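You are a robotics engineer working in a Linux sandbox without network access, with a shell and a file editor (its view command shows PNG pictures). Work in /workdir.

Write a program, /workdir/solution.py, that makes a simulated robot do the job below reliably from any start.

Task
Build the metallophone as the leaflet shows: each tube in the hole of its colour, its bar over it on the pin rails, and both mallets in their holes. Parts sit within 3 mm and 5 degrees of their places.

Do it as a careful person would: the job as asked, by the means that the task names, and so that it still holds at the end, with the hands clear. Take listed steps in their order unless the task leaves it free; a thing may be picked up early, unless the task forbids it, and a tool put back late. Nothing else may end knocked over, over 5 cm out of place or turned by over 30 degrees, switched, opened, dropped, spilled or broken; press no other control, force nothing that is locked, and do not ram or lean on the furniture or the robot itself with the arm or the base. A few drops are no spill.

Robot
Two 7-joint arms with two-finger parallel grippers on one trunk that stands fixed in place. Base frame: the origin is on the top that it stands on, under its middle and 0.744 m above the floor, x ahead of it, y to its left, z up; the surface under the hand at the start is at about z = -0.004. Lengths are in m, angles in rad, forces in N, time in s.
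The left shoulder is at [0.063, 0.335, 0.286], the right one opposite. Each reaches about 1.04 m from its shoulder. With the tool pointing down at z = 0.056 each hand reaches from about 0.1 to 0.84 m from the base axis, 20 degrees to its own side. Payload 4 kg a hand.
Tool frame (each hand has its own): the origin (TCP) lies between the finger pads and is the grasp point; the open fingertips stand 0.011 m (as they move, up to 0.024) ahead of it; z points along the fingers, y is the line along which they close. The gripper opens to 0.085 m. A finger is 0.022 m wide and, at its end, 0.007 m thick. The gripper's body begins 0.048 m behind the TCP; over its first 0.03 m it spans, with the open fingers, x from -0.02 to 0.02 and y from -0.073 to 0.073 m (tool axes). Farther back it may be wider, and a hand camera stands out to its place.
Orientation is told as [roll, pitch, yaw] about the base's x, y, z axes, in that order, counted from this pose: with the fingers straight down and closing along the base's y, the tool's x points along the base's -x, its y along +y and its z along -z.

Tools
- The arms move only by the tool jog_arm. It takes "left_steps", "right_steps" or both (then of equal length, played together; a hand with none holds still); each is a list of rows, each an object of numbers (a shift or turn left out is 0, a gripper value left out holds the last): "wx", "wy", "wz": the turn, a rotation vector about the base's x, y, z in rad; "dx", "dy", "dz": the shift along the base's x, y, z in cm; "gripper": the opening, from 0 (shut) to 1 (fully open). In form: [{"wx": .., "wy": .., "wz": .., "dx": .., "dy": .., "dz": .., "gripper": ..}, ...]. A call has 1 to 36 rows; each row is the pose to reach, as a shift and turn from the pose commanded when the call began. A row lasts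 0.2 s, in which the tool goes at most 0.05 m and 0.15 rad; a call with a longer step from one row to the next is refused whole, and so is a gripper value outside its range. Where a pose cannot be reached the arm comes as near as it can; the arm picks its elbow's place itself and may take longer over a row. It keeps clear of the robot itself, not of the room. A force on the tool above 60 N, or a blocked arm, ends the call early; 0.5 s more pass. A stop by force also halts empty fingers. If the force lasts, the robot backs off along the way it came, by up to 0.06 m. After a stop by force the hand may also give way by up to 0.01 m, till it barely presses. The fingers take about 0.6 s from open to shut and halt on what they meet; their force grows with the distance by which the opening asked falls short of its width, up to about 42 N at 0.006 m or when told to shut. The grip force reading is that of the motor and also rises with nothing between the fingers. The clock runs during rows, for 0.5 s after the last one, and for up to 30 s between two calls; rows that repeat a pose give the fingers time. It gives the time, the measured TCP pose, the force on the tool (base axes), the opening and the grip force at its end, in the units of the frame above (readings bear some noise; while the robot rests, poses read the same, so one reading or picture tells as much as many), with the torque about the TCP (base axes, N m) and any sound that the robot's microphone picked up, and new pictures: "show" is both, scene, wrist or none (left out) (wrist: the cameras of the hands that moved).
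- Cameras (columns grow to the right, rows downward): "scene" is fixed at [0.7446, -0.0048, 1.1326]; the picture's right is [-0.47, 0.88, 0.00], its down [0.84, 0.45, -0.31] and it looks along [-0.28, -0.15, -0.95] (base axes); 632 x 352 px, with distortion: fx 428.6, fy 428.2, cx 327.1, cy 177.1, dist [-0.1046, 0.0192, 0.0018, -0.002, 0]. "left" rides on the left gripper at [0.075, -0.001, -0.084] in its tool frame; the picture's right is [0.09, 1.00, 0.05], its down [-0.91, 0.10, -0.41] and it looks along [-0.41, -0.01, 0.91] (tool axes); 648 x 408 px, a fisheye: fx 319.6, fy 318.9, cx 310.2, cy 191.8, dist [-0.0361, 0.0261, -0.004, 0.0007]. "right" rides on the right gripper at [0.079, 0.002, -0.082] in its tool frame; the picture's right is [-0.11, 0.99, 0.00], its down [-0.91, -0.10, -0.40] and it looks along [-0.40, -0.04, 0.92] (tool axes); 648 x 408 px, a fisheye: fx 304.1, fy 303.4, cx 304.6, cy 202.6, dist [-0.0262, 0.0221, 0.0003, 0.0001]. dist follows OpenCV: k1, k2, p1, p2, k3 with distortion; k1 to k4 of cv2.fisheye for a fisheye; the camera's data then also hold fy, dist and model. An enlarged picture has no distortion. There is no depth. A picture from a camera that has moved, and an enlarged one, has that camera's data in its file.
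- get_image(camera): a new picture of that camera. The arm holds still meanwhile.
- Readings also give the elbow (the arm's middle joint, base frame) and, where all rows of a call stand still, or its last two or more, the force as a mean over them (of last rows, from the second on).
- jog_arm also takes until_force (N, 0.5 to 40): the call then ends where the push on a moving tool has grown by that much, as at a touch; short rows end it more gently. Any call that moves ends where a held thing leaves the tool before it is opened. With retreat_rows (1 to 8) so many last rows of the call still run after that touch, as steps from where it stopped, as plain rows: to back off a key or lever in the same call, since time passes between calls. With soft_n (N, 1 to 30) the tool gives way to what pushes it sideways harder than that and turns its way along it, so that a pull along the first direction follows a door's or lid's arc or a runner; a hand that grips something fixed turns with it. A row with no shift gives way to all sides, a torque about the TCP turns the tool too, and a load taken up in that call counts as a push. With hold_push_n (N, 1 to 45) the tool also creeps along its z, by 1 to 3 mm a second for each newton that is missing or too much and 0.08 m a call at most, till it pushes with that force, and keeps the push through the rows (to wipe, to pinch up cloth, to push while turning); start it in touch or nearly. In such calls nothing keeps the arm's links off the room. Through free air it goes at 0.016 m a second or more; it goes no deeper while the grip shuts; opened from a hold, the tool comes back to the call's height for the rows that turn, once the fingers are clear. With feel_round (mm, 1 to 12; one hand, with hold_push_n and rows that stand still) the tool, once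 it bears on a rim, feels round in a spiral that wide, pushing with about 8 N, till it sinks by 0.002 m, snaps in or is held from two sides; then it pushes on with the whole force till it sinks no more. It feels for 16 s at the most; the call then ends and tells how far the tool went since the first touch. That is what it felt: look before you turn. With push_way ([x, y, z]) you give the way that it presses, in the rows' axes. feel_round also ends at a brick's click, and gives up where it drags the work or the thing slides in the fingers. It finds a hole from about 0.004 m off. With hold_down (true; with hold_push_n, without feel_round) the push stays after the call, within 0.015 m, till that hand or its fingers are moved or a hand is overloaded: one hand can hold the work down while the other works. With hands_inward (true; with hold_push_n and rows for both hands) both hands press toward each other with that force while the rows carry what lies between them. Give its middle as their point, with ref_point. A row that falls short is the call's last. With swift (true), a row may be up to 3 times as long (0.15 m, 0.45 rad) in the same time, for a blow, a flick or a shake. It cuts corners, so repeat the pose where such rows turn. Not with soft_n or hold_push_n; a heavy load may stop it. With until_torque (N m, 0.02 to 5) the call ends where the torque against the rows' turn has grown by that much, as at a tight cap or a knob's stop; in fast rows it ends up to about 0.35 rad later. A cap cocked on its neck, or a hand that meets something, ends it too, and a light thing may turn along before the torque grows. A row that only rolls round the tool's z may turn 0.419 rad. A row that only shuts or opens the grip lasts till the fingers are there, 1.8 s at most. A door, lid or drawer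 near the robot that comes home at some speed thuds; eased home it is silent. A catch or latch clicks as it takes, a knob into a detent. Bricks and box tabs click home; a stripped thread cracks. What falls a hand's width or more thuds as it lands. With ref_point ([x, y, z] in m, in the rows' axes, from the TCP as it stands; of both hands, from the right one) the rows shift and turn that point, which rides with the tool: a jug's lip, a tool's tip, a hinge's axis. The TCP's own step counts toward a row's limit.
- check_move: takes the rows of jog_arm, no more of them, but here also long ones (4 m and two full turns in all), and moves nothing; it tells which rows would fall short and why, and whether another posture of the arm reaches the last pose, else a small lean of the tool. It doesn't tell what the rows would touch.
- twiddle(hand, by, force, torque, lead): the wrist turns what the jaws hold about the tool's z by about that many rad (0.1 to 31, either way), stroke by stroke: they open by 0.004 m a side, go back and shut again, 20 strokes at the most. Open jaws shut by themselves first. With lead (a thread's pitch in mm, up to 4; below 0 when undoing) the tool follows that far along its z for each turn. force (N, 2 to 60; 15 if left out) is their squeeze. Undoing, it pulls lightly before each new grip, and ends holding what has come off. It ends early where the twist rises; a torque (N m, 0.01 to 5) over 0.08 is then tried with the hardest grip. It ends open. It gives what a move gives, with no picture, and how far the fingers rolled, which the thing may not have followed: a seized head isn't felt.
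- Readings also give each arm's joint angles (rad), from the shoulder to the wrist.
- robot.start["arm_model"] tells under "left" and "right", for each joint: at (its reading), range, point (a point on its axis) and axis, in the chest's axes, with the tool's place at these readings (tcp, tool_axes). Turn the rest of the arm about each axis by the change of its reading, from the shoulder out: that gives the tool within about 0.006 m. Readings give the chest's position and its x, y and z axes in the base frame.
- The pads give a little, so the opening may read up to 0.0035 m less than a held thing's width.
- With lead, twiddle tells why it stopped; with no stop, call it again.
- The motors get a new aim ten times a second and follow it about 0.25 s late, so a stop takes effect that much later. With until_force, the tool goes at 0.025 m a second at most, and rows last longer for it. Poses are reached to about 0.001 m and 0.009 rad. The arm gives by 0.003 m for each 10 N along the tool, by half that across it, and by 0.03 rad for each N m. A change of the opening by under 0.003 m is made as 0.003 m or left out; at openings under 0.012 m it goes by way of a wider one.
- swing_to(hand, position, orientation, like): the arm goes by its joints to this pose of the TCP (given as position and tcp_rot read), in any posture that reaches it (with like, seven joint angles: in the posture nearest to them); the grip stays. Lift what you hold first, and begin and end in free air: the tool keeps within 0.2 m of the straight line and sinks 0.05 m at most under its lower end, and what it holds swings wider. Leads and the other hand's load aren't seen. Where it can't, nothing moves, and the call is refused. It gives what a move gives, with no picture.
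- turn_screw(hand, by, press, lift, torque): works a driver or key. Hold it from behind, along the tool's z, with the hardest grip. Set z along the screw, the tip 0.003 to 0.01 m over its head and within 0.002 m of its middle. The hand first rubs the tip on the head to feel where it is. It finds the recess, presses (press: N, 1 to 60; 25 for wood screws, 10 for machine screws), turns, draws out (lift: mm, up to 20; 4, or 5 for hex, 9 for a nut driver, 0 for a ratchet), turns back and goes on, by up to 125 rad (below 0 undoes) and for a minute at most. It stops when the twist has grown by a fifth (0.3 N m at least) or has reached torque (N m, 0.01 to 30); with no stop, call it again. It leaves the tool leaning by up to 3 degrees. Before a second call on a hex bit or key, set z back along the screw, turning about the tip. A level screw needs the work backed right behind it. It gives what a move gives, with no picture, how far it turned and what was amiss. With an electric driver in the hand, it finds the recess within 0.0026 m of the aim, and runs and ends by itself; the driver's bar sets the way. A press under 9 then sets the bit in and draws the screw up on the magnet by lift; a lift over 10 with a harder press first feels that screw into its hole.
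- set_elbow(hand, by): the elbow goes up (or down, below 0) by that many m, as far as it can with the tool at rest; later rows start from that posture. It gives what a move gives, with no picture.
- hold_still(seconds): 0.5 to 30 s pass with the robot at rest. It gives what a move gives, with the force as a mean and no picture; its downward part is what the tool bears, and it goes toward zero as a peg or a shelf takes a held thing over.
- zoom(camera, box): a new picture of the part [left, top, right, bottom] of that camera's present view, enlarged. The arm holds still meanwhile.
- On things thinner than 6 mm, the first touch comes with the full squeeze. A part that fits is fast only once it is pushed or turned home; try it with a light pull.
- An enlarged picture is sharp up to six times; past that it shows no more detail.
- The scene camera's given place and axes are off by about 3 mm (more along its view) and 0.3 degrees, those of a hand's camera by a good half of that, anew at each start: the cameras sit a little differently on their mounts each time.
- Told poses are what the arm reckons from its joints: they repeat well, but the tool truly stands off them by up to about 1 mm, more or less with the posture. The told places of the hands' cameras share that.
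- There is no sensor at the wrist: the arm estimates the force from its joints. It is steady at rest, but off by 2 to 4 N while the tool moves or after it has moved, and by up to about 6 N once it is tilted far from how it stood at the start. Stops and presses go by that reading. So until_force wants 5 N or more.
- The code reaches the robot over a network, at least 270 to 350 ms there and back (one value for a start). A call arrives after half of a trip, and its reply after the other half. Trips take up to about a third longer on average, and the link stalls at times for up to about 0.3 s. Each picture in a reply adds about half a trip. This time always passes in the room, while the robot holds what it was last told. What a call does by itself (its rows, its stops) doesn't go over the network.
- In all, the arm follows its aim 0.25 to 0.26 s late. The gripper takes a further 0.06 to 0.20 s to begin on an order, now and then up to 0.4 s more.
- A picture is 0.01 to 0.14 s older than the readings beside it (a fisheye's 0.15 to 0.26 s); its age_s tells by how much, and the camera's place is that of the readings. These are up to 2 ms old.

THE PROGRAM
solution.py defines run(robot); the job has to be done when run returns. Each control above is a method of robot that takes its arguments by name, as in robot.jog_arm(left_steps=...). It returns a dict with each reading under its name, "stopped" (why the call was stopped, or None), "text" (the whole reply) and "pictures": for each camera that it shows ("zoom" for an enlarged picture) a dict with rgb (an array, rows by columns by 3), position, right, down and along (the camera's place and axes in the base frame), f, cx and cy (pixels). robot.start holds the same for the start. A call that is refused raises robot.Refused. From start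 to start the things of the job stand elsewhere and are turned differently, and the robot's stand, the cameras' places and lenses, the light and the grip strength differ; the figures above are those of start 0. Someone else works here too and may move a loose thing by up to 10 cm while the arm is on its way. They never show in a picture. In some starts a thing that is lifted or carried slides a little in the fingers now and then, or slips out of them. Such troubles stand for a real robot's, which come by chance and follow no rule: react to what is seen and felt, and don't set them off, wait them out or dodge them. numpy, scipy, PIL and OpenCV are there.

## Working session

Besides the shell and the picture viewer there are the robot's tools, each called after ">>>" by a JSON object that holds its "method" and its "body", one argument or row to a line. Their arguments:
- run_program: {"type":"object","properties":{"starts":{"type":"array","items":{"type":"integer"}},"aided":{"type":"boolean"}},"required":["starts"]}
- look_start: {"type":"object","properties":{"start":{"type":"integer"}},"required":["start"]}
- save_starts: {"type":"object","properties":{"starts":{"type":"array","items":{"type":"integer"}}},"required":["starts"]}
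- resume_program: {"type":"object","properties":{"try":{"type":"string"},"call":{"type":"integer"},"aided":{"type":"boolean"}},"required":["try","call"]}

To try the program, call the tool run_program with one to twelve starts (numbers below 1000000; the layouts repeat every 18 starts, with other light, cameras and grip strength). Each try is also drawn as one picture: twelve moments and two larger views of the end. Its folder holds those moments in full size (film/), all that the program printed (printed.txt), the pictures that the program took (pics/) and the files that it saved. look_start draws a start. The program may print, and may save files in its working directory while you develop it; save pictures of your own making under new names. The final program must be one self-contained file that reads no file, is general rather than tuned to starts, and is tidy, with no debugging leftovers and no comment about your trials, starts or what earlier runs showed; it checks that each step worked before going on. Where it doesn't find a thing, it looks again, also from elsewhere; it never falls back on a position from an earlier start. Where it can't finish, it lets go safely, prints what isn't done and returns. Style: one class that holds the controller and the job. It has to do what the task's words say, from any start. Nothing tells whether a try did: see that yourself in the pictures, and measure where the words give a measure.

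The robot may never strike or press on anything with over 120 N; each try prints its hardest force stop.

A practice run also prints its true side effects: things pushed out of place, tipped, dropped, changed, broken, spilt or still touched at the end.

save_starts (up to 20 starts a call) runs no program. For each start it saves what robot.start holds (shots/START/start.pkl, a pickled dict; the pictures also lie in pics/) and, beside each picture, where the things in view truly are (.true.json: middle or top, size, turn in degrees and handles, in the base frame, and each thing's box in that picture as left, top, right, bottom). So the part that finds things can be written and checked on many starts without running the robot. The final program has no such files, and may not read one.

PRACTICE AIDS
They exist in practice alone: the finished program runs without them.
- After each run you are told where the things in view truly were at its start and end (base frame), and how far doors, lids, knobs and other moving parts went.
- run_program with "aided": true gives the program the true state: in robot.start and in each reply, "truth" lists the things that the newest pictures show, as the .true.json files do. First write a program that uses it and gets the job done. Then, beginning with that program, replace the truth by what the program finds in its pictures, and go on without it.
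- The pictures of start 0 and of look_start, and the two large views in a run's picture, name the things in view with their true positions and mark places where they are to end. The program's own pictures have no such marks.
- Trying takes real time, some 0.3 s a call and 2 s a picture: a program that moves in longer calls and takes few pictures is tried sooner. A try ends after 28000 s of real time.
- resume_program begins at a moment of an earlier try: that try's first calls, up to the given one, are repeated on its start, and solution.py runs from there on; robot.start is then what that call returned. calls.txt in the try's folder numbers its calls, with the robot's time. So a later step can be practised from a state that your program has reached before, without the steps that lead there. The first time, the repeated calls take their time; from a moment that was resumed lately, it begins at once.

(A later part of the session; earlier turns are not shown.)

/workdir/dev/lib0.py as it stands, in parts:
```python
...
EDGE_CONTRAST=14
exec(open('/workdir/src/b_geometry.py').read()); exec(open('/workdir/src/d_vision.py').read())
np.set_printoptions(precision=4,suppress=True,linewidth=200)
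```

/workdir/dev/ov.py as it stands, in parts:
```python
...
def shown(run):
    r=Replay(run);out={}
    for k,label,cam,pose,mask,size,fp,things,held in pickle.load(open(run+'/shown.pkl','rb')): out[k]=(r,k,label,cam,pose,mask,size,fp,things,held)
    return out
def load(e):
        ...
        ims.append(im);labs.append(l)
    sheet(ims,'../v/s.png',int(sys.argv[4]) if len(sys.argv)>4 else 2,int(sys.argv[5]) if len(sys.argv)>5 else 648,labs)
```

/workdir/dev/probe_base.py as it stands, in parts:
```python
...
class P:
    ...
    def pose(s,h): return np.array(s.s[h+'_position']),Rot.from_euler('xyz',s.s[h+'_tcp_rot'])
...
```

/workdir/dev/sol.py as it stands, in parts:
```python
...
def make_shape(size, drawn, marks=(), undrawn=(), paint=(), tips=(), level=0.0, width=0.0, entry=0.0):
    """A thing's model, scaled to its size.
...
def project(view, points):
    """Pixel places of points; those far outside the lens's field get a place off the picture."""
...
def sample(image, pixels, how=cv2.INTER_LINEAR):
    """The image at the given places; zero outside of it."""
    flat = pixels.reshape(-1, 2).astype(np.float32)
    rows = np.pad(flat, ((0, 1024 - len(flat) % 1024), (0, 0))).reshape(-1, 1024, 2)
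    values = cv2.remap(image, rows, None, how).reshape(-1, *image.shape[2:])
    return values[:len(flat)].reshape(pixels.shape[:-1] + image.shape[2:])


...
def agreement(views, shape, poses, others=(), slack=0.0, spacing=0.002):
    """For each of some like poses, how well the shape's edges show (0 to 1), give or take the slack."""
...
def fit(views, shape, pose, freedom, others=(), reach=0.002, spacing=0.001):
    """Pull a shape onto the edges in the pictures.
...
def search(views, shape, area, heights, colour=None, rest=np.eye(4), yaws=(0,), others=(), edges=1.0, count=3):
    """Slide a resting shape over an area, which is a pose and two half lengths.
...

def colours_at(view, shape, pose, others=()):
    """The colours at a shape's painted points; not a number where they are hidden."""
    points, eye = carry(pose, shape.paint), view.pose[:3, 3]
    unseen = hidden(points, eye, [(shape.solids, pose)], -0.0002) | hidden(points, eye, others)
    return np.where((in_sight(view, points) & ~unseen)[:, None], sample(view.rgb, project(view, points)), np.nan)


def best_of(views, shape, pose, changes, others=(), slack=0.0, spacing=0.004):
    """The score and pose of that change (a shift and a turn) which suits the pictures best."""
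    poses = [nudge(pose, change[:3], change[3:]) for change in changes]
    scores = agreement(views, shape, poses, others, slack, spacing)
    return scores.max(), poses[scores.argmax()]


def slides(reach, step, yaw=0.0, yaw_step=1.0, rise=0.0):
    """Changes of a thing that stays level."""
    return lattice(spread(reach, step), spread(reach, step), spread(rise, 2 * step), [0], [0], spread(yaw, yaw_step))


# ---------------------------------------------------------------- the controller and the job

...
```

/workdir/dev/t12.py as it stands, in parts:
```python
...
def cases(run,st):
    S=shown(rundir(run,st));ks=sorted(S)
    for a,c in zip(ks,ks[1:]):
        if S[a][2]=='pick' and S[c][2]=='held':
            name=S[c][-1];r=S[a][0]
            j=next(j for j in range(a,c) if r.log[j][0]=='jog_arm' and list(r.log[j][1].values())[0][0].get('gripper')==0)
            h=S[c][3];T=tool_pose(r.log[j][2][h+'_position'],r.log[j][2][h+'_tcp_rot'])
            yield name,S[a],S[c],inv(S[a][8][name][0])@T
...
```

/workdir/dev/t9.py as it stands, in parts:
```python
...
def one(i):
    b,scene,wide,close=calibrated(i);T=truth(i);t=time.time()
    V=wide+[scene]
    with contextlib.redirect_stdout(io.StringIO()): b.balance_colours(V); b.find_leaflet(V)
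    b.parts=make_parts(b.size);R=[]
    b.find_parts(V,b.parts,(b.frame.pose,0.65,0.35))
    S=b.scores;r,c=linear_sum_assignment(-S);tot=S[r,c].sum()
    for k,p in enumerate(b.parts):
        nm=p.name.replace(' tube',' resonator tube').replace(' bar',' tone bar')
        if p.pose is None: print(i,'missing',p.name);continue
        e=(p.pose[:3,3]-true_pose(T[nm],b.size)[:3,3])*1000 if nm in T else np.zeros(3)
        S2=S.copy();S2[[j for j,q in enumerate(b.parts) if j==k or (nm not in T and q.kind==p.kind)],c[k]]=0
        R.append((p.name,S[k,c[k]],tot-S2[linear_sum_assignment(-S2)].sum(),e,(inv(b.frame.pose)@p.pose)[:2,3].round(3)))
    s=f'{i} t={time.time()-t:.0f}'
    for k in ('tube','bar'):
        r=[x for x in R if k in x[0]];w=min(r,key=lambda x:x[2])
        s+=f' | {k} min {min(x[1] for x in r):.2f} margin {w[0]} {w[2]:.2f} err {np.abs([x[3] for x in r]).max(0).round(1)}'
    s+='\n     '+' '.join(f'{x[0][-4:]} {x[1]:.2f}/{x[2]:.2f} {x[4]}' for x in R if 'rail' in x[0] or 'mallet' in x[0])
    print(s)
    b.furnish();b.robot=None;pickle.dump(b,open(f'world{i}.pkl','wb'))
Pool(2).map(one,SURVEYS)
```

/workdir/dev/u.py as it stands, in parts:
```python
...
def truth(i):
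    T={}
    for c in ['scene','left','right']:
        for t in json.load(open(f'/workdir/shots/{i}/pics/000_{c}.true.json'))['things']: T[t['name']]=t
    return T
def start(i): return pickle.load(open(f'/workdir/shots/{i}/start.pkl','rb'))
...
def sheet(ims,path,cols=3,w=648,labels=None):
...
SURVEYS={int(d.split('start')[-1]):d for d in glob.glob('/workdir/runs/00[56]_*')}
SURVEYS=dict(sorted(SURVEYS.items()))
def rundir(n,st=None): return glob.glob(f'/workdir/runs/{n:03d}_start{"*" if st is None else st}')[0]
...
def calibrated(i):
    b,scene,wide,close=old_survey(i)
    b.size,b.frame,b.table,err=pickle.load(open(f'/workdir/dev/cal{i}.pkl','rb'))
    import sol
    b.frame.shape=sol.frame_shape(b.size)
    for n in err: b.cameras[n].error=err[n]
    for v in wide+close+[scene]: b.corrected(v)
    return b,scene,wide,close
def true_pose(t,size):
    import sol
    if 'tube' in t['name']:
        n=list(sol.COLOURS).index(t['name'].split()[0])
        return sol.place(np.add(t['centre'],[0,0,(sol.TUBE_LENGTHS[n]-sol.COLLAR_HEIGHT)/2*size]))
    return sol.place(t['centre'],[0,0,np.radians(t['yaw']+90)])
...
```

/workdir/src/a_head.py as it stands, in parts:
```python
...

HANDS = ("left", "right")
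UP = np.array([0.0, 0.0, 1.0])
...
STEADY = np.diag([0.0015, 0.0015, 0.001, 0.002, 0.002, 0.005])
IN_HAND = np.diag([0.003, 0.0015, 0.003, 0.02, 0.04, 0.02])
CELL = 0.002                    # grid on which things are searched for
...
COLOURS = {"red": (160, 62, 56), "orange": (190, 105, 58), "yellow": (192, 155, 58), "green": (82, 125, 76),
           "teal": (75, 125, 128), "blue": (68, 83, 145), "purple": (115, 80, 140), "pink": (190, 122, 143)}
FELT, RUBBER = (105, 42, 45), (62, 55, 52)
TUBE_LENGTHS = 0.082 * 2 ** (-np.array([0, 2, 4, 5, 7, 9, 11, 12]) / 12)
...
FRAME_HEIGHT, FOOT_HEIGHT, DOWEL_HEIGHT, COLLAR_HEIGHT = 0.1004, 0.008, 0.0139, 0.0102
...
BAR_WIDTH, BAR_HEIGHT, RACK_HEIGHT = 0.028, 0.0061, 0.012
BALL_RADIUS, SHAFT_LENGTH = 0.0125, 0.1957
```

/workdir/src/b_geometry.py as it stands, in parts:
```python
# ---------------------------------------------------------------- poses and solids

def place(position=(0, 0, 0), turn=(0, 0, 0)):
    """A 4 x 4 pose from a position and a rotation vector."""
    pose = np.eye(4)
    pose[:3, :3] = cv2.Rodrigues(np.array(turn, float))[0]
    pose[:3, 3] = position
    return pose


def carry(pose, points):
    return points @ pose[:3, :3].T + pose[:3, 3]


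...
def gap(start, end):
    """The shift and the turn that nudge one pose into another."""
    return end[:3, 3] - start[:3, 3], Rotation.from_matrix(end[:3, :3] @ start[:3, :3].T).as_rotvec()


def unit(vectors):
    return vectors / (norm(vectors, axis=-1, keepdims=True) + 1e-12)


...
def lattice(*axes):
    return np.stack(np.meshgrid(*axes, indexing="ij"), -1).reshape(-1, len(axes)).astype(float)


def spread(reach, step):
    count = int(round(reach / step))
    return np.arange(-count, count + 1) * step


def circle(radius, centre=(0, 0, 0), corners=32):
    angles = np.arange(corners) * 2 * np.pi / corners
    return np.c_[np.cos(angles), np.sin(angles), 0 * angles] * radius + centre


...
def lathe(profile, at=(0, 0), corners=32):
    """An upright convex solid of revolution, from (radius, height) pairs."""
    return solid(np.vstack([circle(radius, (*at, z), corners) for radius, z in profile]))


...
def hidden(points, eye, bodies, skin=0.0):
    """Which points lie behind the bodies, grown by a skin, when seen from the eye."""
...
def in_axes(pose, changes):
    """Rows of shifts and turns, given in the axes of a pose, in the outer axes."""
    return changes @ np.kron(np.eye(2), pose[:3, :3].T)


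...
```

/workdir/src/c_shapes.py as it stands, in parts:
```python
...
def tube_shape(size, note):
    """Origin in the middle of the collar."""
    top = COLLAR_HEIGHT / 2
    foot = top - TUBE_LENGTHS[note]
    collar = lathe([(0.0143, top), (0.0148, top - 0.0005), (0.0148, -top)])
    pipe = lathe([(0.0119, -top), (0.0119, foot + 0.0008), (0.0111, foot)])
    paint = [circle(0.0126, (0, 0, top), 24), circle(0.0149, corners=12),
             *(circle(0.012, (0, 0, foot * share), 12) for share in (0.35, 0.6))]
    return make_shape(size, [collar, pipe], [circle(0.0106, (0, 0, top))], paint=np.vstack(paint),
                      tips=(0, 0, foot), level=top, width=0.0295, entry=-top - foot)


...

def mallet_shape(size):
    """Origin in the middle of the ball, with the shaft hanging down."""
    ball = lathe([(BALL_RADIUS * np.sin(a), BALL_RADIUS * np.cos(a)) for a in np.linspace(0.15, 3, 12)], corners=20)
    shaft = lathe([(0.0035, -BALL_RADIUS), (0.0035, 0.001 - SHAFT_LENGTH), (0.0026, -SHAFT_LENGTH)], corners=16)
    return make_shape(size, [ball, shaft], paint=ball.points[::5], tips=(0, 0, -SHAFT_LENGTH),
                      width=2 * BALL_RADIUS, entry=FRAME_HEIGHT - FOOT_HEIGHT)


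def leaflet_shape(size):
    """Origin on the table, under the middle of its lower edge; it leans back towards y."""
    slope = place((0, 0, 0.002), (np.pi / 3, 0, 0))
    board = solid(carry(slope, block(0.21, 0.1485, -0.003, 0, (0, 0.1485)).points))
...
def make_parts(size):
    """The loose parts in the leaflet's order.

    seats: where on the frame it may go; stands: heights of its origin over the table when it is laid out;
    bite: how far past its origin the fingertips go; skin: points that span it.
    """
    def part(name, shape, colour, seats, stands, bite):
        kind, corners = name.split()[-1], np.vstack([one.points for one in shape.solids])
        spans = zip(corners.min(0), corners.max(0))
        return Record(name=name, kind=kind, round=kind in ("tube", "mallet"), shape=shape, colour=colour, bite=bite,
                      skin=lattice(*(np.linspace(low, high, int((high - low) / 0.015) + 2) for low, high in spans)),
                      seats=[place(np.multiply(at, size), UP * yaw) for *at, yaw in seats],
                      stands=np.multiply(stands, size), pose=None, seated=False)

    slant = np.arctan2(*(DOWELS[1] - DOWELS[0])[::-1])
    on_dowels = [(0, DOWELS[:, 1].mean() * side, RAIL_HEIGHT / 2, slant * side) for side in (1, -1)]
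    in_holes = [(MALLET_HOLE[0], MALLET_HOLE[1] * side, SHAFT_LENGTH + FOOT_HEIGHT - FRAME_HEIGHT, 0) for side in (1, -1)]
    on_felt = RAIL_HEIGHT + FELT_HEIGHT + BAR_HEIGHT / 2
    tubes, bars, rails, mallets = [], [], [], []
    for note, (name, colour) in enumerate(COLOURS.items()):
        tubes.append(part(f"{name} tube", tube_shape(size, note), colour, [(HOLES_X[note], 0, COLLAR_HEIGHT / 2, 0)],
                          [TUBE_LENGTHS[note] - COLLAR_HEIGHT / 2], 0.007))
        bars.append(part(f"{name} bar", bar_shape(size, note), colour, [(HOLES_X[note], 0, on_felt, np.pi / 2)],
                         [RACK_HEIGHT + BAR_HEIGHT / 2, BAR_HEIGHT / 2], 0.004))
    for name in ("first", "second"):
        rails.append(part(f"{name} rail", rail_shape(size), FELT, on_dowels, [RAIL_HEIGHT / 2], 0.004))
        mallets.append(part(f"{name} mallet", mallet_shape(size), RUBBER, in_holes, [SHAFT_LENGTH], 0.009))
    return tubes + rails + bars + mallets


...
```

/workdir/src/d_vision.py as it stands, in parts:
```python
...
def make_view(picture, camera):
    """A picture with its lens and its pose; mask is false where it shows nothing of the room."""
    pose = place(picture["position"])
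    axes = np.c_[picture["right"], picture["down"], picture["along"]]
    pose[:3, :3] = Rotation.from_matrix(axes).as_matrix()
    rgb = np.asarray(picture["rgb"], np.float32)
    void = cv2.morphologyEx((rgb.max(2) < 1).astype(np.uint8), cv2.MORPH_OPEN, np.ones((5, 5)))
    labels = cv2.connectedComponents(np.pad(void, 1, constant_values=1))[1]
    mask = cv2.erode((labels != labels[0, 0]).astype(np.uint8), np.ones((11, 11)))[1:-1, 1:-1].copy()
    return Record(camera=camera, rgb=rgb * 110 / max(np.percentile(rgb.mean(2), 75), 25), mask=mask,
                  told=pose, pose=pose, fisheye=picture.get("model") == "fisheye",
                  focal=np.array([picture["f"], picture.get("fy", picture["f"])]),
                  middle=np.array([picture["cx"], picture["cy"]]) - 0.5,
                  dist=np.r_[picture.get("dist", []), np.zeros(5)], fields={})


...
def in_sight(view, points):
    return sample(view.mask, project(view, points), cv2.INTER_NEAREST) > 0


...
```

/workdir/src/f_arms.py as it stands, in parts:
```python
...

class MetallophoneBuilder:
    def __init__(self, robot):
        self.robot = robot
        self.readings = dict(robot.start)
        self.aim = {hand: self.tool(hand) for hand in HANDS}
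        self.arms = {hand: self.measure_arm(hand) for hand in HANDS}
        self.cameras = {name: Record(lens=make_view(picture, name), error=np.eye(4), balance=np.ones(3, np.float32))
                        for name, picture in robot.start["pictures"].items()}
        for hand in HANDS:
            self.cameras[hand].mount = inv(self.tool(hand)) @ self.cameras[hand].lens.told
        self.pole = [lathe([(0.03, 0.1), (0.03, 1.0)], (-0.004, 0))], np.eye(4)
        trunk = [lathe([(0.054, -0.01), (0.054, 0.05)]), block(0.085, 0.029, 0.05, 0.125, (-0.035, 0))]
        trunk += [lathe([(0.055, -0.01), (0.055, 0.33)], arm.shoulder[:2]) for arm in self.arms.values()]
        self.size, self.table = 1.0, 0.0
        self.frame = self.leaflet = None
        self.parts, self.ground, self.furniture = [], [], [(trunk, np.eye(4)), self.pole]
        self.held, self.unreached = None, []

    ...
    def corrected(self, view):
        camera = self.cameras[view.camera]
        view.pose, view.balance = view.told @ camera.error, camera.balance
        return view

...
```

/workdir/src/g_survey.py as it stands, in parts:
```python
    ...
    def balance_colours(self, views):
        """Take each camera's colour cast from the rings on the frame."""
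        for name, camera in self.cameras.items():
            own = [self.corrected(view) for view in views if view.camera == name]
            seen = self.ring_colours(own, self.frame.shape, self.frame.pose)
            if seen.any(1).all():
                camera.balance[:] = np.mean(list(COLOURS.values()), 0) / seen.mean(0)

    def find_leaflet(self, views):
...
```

View /workdir/v/s.png

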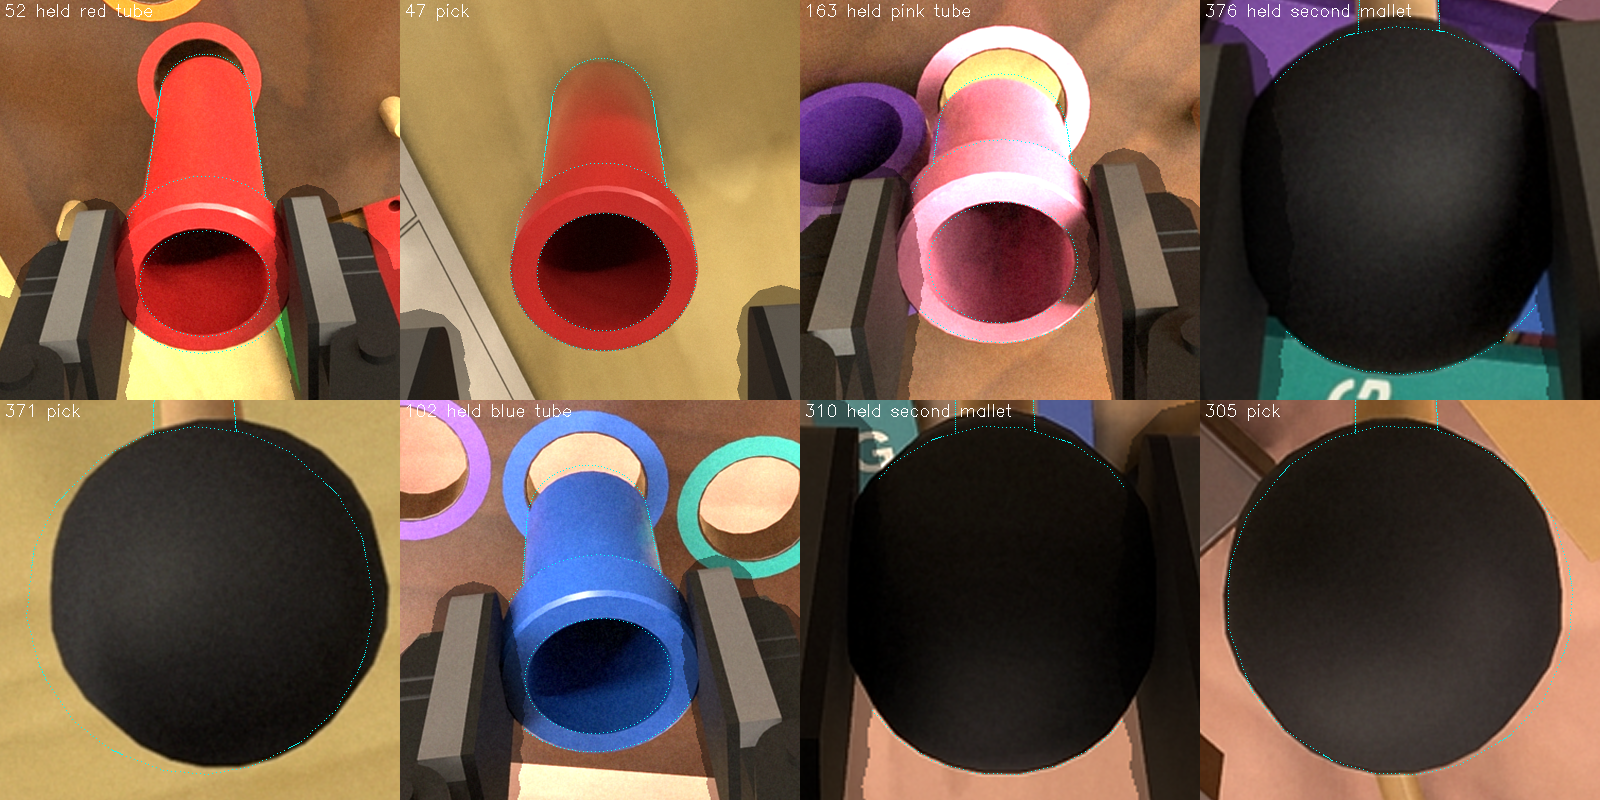

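```bash
cd /workdir/dev; cat > t13.py <<'E'
from t12 import *
from multiprocessing import Pool
def tube(size,note,dr,dz,r=0.0119):
    top = COLLAR_HEIGHT / 2
    foot = top - TUBE_LENGTHS[note]
    collar = lathe([(0.0143, top), (0.0148, top - 0.0005), (0.0148, -top)])
    pipe = lathe([(r, -top), (r, foot + dz), (r-dr, foot)])
    return make_shape(size, [collar, pipe], [circle(0.0106, (0, 0, top))])
def head(size,a,b):
    return make_shape(size,[lathe([(a * np.sin(t), b * np.cos(t)) for t in np.linspace(0.15, 3, 12)], corners=20)])
T=[];M=[]
for st in (4,9):
    for name,ea,ec,grip in cases(8,st):
        if 'tube' in name or 'mallet' in name:
            b,v,l=load(ec);tool=b.tool(v.camera);b2,v2,_=load(ea)
            (T if 'tube' in name else M).append((name,b.size,v,tool,tool@inv(grip),v2,b2.P[name].pose,b2.table))
def ft(a):
    o=[]
    for name,size,v,tool,nom,v2,p2,tab in T:
        sh=tube(size,list(COLOURS).index(name.split()[0]),*a)
        q=fit([v],sh,nom,in_axes(tool,IN_HAND),reach=.0025);s,t=gap(nom,q)
        o.append(np.r_[agreement([v],sh,[q])[0]*1000,s@tool[:3,:3]*1000,t@tool[:3,:3]*1000])
    return a,np.mean(o,0).round(1),np.std(o,0)[1:].round(1)
def fm(a):
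    o=[]
    for name,size,v,tool,nom,v2,p2,tab in M:
        sh=head(size,*a)
        q=fit([v],sh,nom,np.eye(6)[:3]*.01,reach=.0025);s,t=gap(nom,q)
        q2=fit([v2],sh,p2,np.eye(6)[:3]*.01,reach=.0025)
        o.append(np.r_[agreement([v],sh,[q])[0]*1000,agreement([v2],sh,[q2])[0]*1000,s@tool[:3,:3]*1000,(q2[2,3]-tab-SHAFT_LENGTH*size)*1000,(p2[2,3]+s[2]-tab-SHAFT_LENGTH*size)*1000])
    return a,np.mean(o,0).round(1)
with Pool(2) as P:
    for r in P.map(ft,[(.0008,.0008),(.0015,.0015),(.002,.002),(.0015,.003),(.002,.003),(.002,.004),(.003,.003),(.0016,.005),(.002,.003,.012),(.002,.003,.0118)]): print(*r)
    for r in P.map(fm,[(.0125,.0125),(.0125,.0135),(.0122,.0135),(.012,.013),(.012,.014),(.012,.015),(.0122,.0145),(.0125,.0145)]): print(*r)
E
python3 t13.py
```

```text
(0.0008, 0.0008) [817.2   0.3  -0.2   0.   -1.3 -21.   -0.5] [0.4 0.3 0.4 4.3 4.4 1.8]
(0.0015, 0.0015) [822.8   0.3  -0.2  -0.1  -1.5 -16.5  -0.4] [0.4 0.3 0.4 4.  3.5 1.6]
(0.002, 0.002) [825.    0.4  -0.2  -0.1  -1.7 -13.1  -0.4] [0.3 0.3 0.4 3.8 2.7 1.6]
(0.0015, 0.003) [823.6   0.5  -0.2  -0.3  -1.9  -5.9  -0.3] [0.3 0.3 0.4 3.6 2.2 1.5]
(0.002, 0.003) [823.6   0.5  -0.2  -0.3  -1.9  -5.9  -0.3] [0.3 0.3 0.4 3.6 2.2 1.5]
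(0.002, 0.004) [818.    0.6  -0.2  -0.4  -2.2   1.7  -0.2] [0.3 0.3 0.4 3.5 3.3 1.4]
(0.003, 0.003) [823.6   0.5  -0.2  -0.3  -1.9  -5.9  -0.3] [0.3 0.3 0.4 3.6 2.2 1.5]
(0.0016, 0.005) [817.2   0.7  -0.2  -0.4  -2.3   3.5   0. ] [0.3 0.3 0.4 3.6 2.3 1.2]
(0.002, 0.003, 0.012) [818.6   0.3  -0.2  -0.   -1.9  -7.7  -0.1] [0.3 0.3 0.4 3.6 2.3 1.6]
(0.002, 0.003, 0.0118) [826.7   0.6  -0.2  -0.4  -1.9  -3.9  -0.5] [0.3 0.3 0.4 3.7 2.4 1.7]
(0.0125, 0.0125) [738.2 777.4   2.7  -0.1  -2.8  -0.7   3.2]
(0.0125, 0.0135) [844.  880.3   0.7  -0.2   0.   -1.7   0.4]
(0.0122, 0.0135) [851.4 905.1   1.8  -0.2  -1.5   1.3   1.9]
(0.012, 0.013) [823.2 892.7   3.6  -0.2  -3.9   4.    4.3]
(0.012, 0.014) [886.4 909.2   1.6  -0.2  -1.1   2.6   1.5]
(0.012, 0.015) [905.2 859.5  -0.3  -0.2   1.5   0.9  -1.1]
(0.0122, 0.0145) [889.6 900.2  -0.2  -0.2   1.3  -0.1  -0.9]
(0.0125, 0.0145) [887.1 911.5  -1.4  -0.3   2.9  -3.1  -2.5]
```

```bash
cd /workdir/dev; python3 - <<'E'
from t12 import *
ims=[]
for st in (4,9):
    S=shown(rundir(8,st));T=truth(st)
    for name,ea,ec,grip in cases(8,st):
        if 'bar' in name:
            b,v,l=load(ea);p=b.P[name];pose=p.pose
            if pose[:3,0]@true_pose(T[name.replace(' bar',' tone bar')],1)[:3,0]<0: pose=pose@place(turn=UP*np.pi)
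            g=-spread(.013,.0002)*b.size
            ims.append(np.clip(sample(v.rgb,project(v,carry(pose,lattice(g,g,[p.shape.level])))).reshape(len(g),len(g),3),0,255).astype(np.uint8))
sheet(ims,'../v/s.png',8,131)
E
```

```text
(no output)
```

View /workdir/v/s.png

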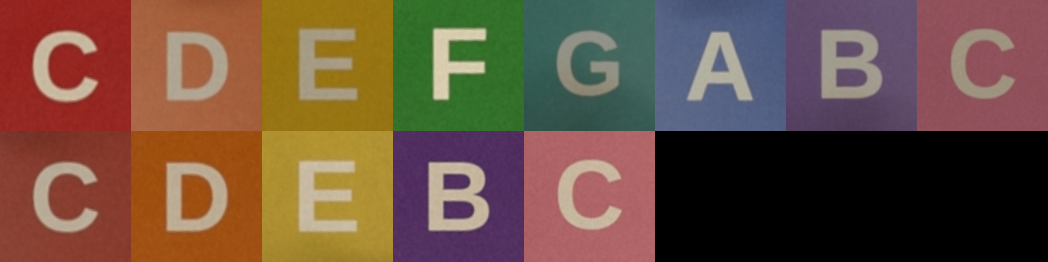

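```bash
cd /workdir; python3 - <<'E'
def sub(f,*pairs):
    s=open('src/'+f).read()
    for a,b in zip(pairs[::2],pairs[1::2]):
        assert s.count(a)==1,(f,a,s.count(a))
        s=s.replace(a,b)
    open('src/'+f,'w').write(s)
open('dev/ed.py','w').write('''def sub(f,*pairs):
    s=open('/workdir/src/'+f).read()
    for a,b in zip(pairs[::2],pairs[1::2]):
        assert s.count(a)==1,(f,a,s.count(a))
        s=s.replace(a,b)
    open('/workdir/src/'+f,'w').write(s)
import re,glob
def redef(text,after=None):
    """replace (or add after another) each def in text"""
    ind=re.match(r'\\n*( *)',text).group(1)
    for chunk in re.split(r'\\n+(?=%sdef )'%ind,text.strip('\\n')):
        name=re.match(r' *def (\\w+)',chunk).group(1)
        def find(n):
            for f in sorted(glob.glob('/workdir/src/*.py')):
                s=open(f).read();m=re.search(r'^%sdef %s\\(.*\\n(?:\\n*%s .*\\n)+'%(ind,n,ind),s,re.M)
                if m: return f,s,m
        r=find(name)
        if r: f,s,m=r; s=s[:m.start()]+chunk+'\\n'+s[m.end():]
        else: f,s,m=find(after); s=s[:m.end()]+('\\n' if ind else '\\n\\n')+chunk+'\\n'+s[m.end():]
        open(f,'w').write(s); after=name
def undef(name,ind='    '):
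    for f in glob.glob('/workdir/src/*.py'):
        s=open(f).read();open(f,'w').write(re.sub(r'^%sdef %s\\(.*\\n(?:\\n*%s .*\\n)+\\n*'%(ind,name,ind),'',s,flags=re.M))
''')
E
cd dev; python3 - <<'E'
from ed import *
sub('a_head.py','BALL_RADIUS, SHAFT_LENGTH = 0.0125, 0.1957','HEAD_RADII, SHAFT_LENGTH = (0.0122, 0.0141), 0.1957',
 'FELT, RUBBER =','LETTERS = "CDEFGABC"\nFELT, RUBBER =',
 'IN_HAND =','ASKEW = np.diag([0.003, 0.003, 0.003, 0.03, 0.03, 0.03])\nIN_HAND =',
 '\n\n# ---------------------------------------------------------------- poses' if 0 else 'HANDS = ("left", "right")','HANDS = ("left", "right")')
sub('c_shapes.py','[(0.0119, -top), (0.0119, foot + 0.0008), (0.0111, foot)]','[(0.01185, -top), (0.01185, foot + 0.0033), (0.0104, foot)]',
 'def part(name, shape, colour, seats, stands, bite):','def part(name, shape, colour, seats, stands, bite, letter=""):',
 'pose=None, seated=False)','letter=letter, pose=None, seated=False)',
 'BAR_HEIGHT / 2], 0.004))','BAR_HEIGHT / 2], 0.004, LETTERS[note]))')
redef('''
def mallet_shape(size):
    """Origin in the middle of the head, with the shaft hanging down. Its stub shows the shaft's end alone."""
    head = lathe([np.multiply(HEAD_RADII, (np.sin(a), np.cos(a))) for a in np.linspace(0.15, 3, 12)], corners=20)
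    shaft, stub = (lathe([(0.0035, top), (0.0035, 0.001 - SHAFT_LENGTH), (0.0026, -SHAFT_LENGTH)], corners=16)
                   for top in (-HEAD_RADII[1], 0.015 - SHAFT_LENGTH))
    shape = make_shape(size, [head, shaft], paint=head.points[::5], tips=(0, 0, -SHAFT_LENGTH),
                       width=2 * HEAD_RADII[0], entry=FRAME_HEIGHT - FOOT_HEIGHT)
    shape.stub = make_shape(size, [stub], undrawn=[head, shaft])
    return shape
''')
sub('d_vision.py','''    return Record(camera=camera, rgb=rgb * 110 / max(np.percentile(rgb.mean(2), 75), 25), mask=mask,
''','''    gain = 110 / max(float(np.percentile(rgb.mean(2), 75)), 25)
    return Record(camera=camera, rgb=rgb * gain, gain=gain, mask=mask,
''')
redef('''
def colours_at(view, shape, pose, others=()):
    """The colours at a shape's painted points; not a number where they are hidden."""
    points, eye = carry(pose, shape.paint), view.pose[:3, 3]
    unseen = hidden(points, eye, [(shape.solids, pose)], -0.0002) | hidden(points, eye, others)
    colours = sample(view.rgb, project(view, points)) * view.balance
    return np.where((in_sight(view, points) & ~unseen)[:, None], colours, np.nan)

def letter_match(view, part, pose):
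    """How well a bar's middle looks like its letter, standing upright (-1 to 1)."""
    canvas = cv2.putText(np.zeros((120, 120), np.uint8), part.letter, (20, 100), cv2.FONT_HERSHEY_SIMPLEX, 3, 255, 13)
    left, top, width, height = cv2.boundingRect(canvas)
    letter = cv2.resize(canvas[top:top + height, left:left + width], (25, 29), interpolation=cv2.INTER_AREA)
    grid = lattice(-spread(0.25, 0.018), -spread(0.216, 0.018), [0]) * part.shape.width + UP * part.shape.level
    points = carry(pose, grid)
    if not in_sight(view, points).all():
        return 0.0
    whiteness = sample(view.rgb, project(view, points)).min(1)
    return unit(whiteness - whiteness.mean()) @ unit(letter.ravel() - letter.mean())
''')
sub('f_arms.py','''        self.cameras = {name: Record(lens=make_view(picture, name), error=np.eye(4), balance=np.ones(3, np.float32))
                        for name, picture in robot.start["pictures"].items()}
''','''        lenses = [make_view(picture, name) for name, picture in robot.start["pictures"].items()]
        self.cameras = {lens.camera: Record(lens=lens, error=np.eye(4), balance=np.full(3, lens.gain, np.float32))
                        for lens in lenses}
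''','view.told @ camera.error, camera.balance','view.told @ camera.error, camera.balance / view.gain',
'''class MetallophoneBuilder:
''','''class Mishap(Exception):
    """A step did not go as it should."""


def require(condition, trouble):
    if not condition:
        raise Mishap(trouble)


class MetallophoneBuilder:
''')
sub('g_survey.py','''                camera.balance[:] = np.mean(list(COLOURS.values()), 0) / seen.mean(0)
''','''                camera.balance *= np.mean(list(COLOURS.values()), 0) / seen.mean(0)
        for view in views:
            self.corrected(view)
''')
E
cd ..; dev/mk.sh; cd dev; cat t9.py; python3 -c "import cv2;print(cv2.__version__)"; cat > t14.py <<'E'
from t12 import *
for st in (4,9):
    T=truth(st);o=[]
    for name,ea,ec,grip in cases(8,st):
        if 'bar' in name:
            b,v,l=load(ea);p=b.P[name];pose=p.pose
            if pose[:3,0]@true_pose(T[name.replace(' bar',' tone bar')],1)[:3,0]<0: pose=pose@place(turn=UP*np.pi)
            o.append('%s %.2f/%.2f'%(p.letter,letter_match(v,p,pose),letter_match(v,p,pose@place(turn=UP*np.pi))))
    print(o)
for i in SURVEYS:
    b,scene,wide,close=calibrated(i);w=pickle.load(open(f'world{i}.pkl','rb'));T=truth(i);o=[]
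    for p,q in zip(make_parts(b.size),w.parts):
        if p.kind=='bar':
            pose=q.pose
            if pose[:3,0]@true_pose(T[p.name.replace(' bar',' tone bar')],1)[:3,0]<0: pose=pose@place(turn=UP*np.pi)
            m=np.array([[letter_match(v,p,pose),letter_match(v,p,pose@place(turn=UP*np.pi))] for v in wide]);m=m[m[:,0]!=0]
            o.append('%s %.2f/%.2f'%(p.letter,*m.mean(0)))
    print(i,*o)
E
python3 t14.py
```

```text
1330 solution.py
from u import *
from sol import *
import time,io,contextlib
from multiprocessing import Pool
def one(i):
    b,scene,wide,close=calibrated(i);T=truth(i);t=time.time()
    V=wide+[scene]
    with contextlib.redirect_stdout(io.StringIO()): b.balance_colours(V); b.find_leaflet(V)
    b.parts=make_parts(b.size);R=[]
    b.find_parts(V,b.parts,(b.frame.pose,0.65,0.35))
    S=b.scores;r,c=linear_sum_assignment(-S);tot=S[r,c].sum()
    for k,p in enumerate(b.parts):
        nm=p.name.replace(' tube',' resonator tube').replace(' bar',' tone bar')
        if p.pose is None: print(i,'missing',p.name);continue
        e=(p.pose[:3,3]-true_pose(T[nm],b.size)[:3,3])*1000 if nm in T else np.zeros(3)
        S2=S.copy();S2[[j for j,q in enumerate(b.parts) if j==k or (nm not in T and q.kind==p.kind)],c[k]]=0
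        R.append((p.name,S[k,c[k]],tot-S2[linear_sum_assignment(-S2)].sum(),e,(inv(b.frame.pose)@p.pose)[:2,3].round(3)))
    s=f'{i} t={time.time()-t:.0f}'
    for k in ('tube','bar'):
        r=[x for x in R if k in x[0]];w=min(r,key=lambda x:x[2])
        s+=f' | {k} min {min(x[1] for x in r):.2f} margin {w[0]} {w[2]:.2f} err {np.abs([x[3] for x in r]).max(0).round(1)}'
    s+='\n     '+' '.join(f'{x[0][-4:]} {x[1]:.2f}/{x[2]:.2f} {x[4]}' for x in R if 'rail' in x[0] or 'mallet' in x[0])
    print(s)
    b.furnish();b.robot=None;pickle.dump(b,open(f'world{i}.pkl','wb'))
Pool(2).map(one,SURVEYS)
4.12.0
['C 0.93/0.56', 'D 0.90/0.53', 'E 0.79/0.17', 'F 0.60/-0.17', 'G 0.67/0.52', 'A 0.88/-0.03', 'B 0.77/0.46', 'C 0.88/0.50']
['C 0.93/0.55', 'D 0.92/0.52', 'E 0.82/0.19', 'B 0.80/0.53', 'C 0.86/0.50']
0 C 0.60/0.28 D 0.52/0.32 E 0.40/-0.42 F 0.50/-0.43 G 0.39/0.27 A 0.70/0.13 B 0.24/0.10 C 0.71/0.34
2 C 0.62/0.29 D 0.32/0.10 E 0.34/-0.44 F 0.59/-0.60 G 0.40/0.28 A 0.63/0.15 B 0.24/0.07 C 0.56/0.26
3 C 0.52/0.13 D 0.52/0.20 E 0.11/-0.39 F 0.49/-0.51 G 0.45/0.32 A 0.69/0.10 B 0.22/0.14 C 0.64/0.30
4 C 0.60/0.30 D 0.48/0.33 E 0.31/-0.34 F 0.38/-0.34 G 0.44/0.32 A 0.70/0.14 B 0.31/0.11 C 0.64/0.24
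7 C 0.65/0.27 D 0.35/0.26 E 0.31/-0.46 F 0.47/-0.48 G 0.44/0.31 A 0.67/0.14 B 0.23/0.08 C 0.55/0.16
8 C 0.55/0.23 D 0.31/0.18 E 0.33/-0.47 F 0.39/-0.37 G 0.51/0.39 A 0.70/0.11 B 0.17/0.02 C 0.50/0.20
9 C 0.65/0.30 D 0.55/0.28 E 0.37/-0.43 F 0.45/-0.41 G 0.52/0.38 A 0.70/0.10 B 0.41/0.20 C 0.71/0.36
11 C 0.63/0.31 D 0.40/0.22 E 0.30/-0.44 F 0.48/-0.44 G 0.44/0.29 A 0.68/0.13 B 0.18/0.08 C 0.64/0.33
13 C 0.56/0.20 D 0.47/0.28 E 0.32/-0.48 F 0.50/-0.55 G 0.36/0.25 A 0.65/0.12 B 0.21/0.11 C 0.57/0.25
17 C 0.59/0.41 D 0.38/0.08 E 0.39/-0.43 F 0.44/-0.34 G 0.29/0.21 A 0.56/0.14 B 0.33/0.11 C 0.52/0.23
```

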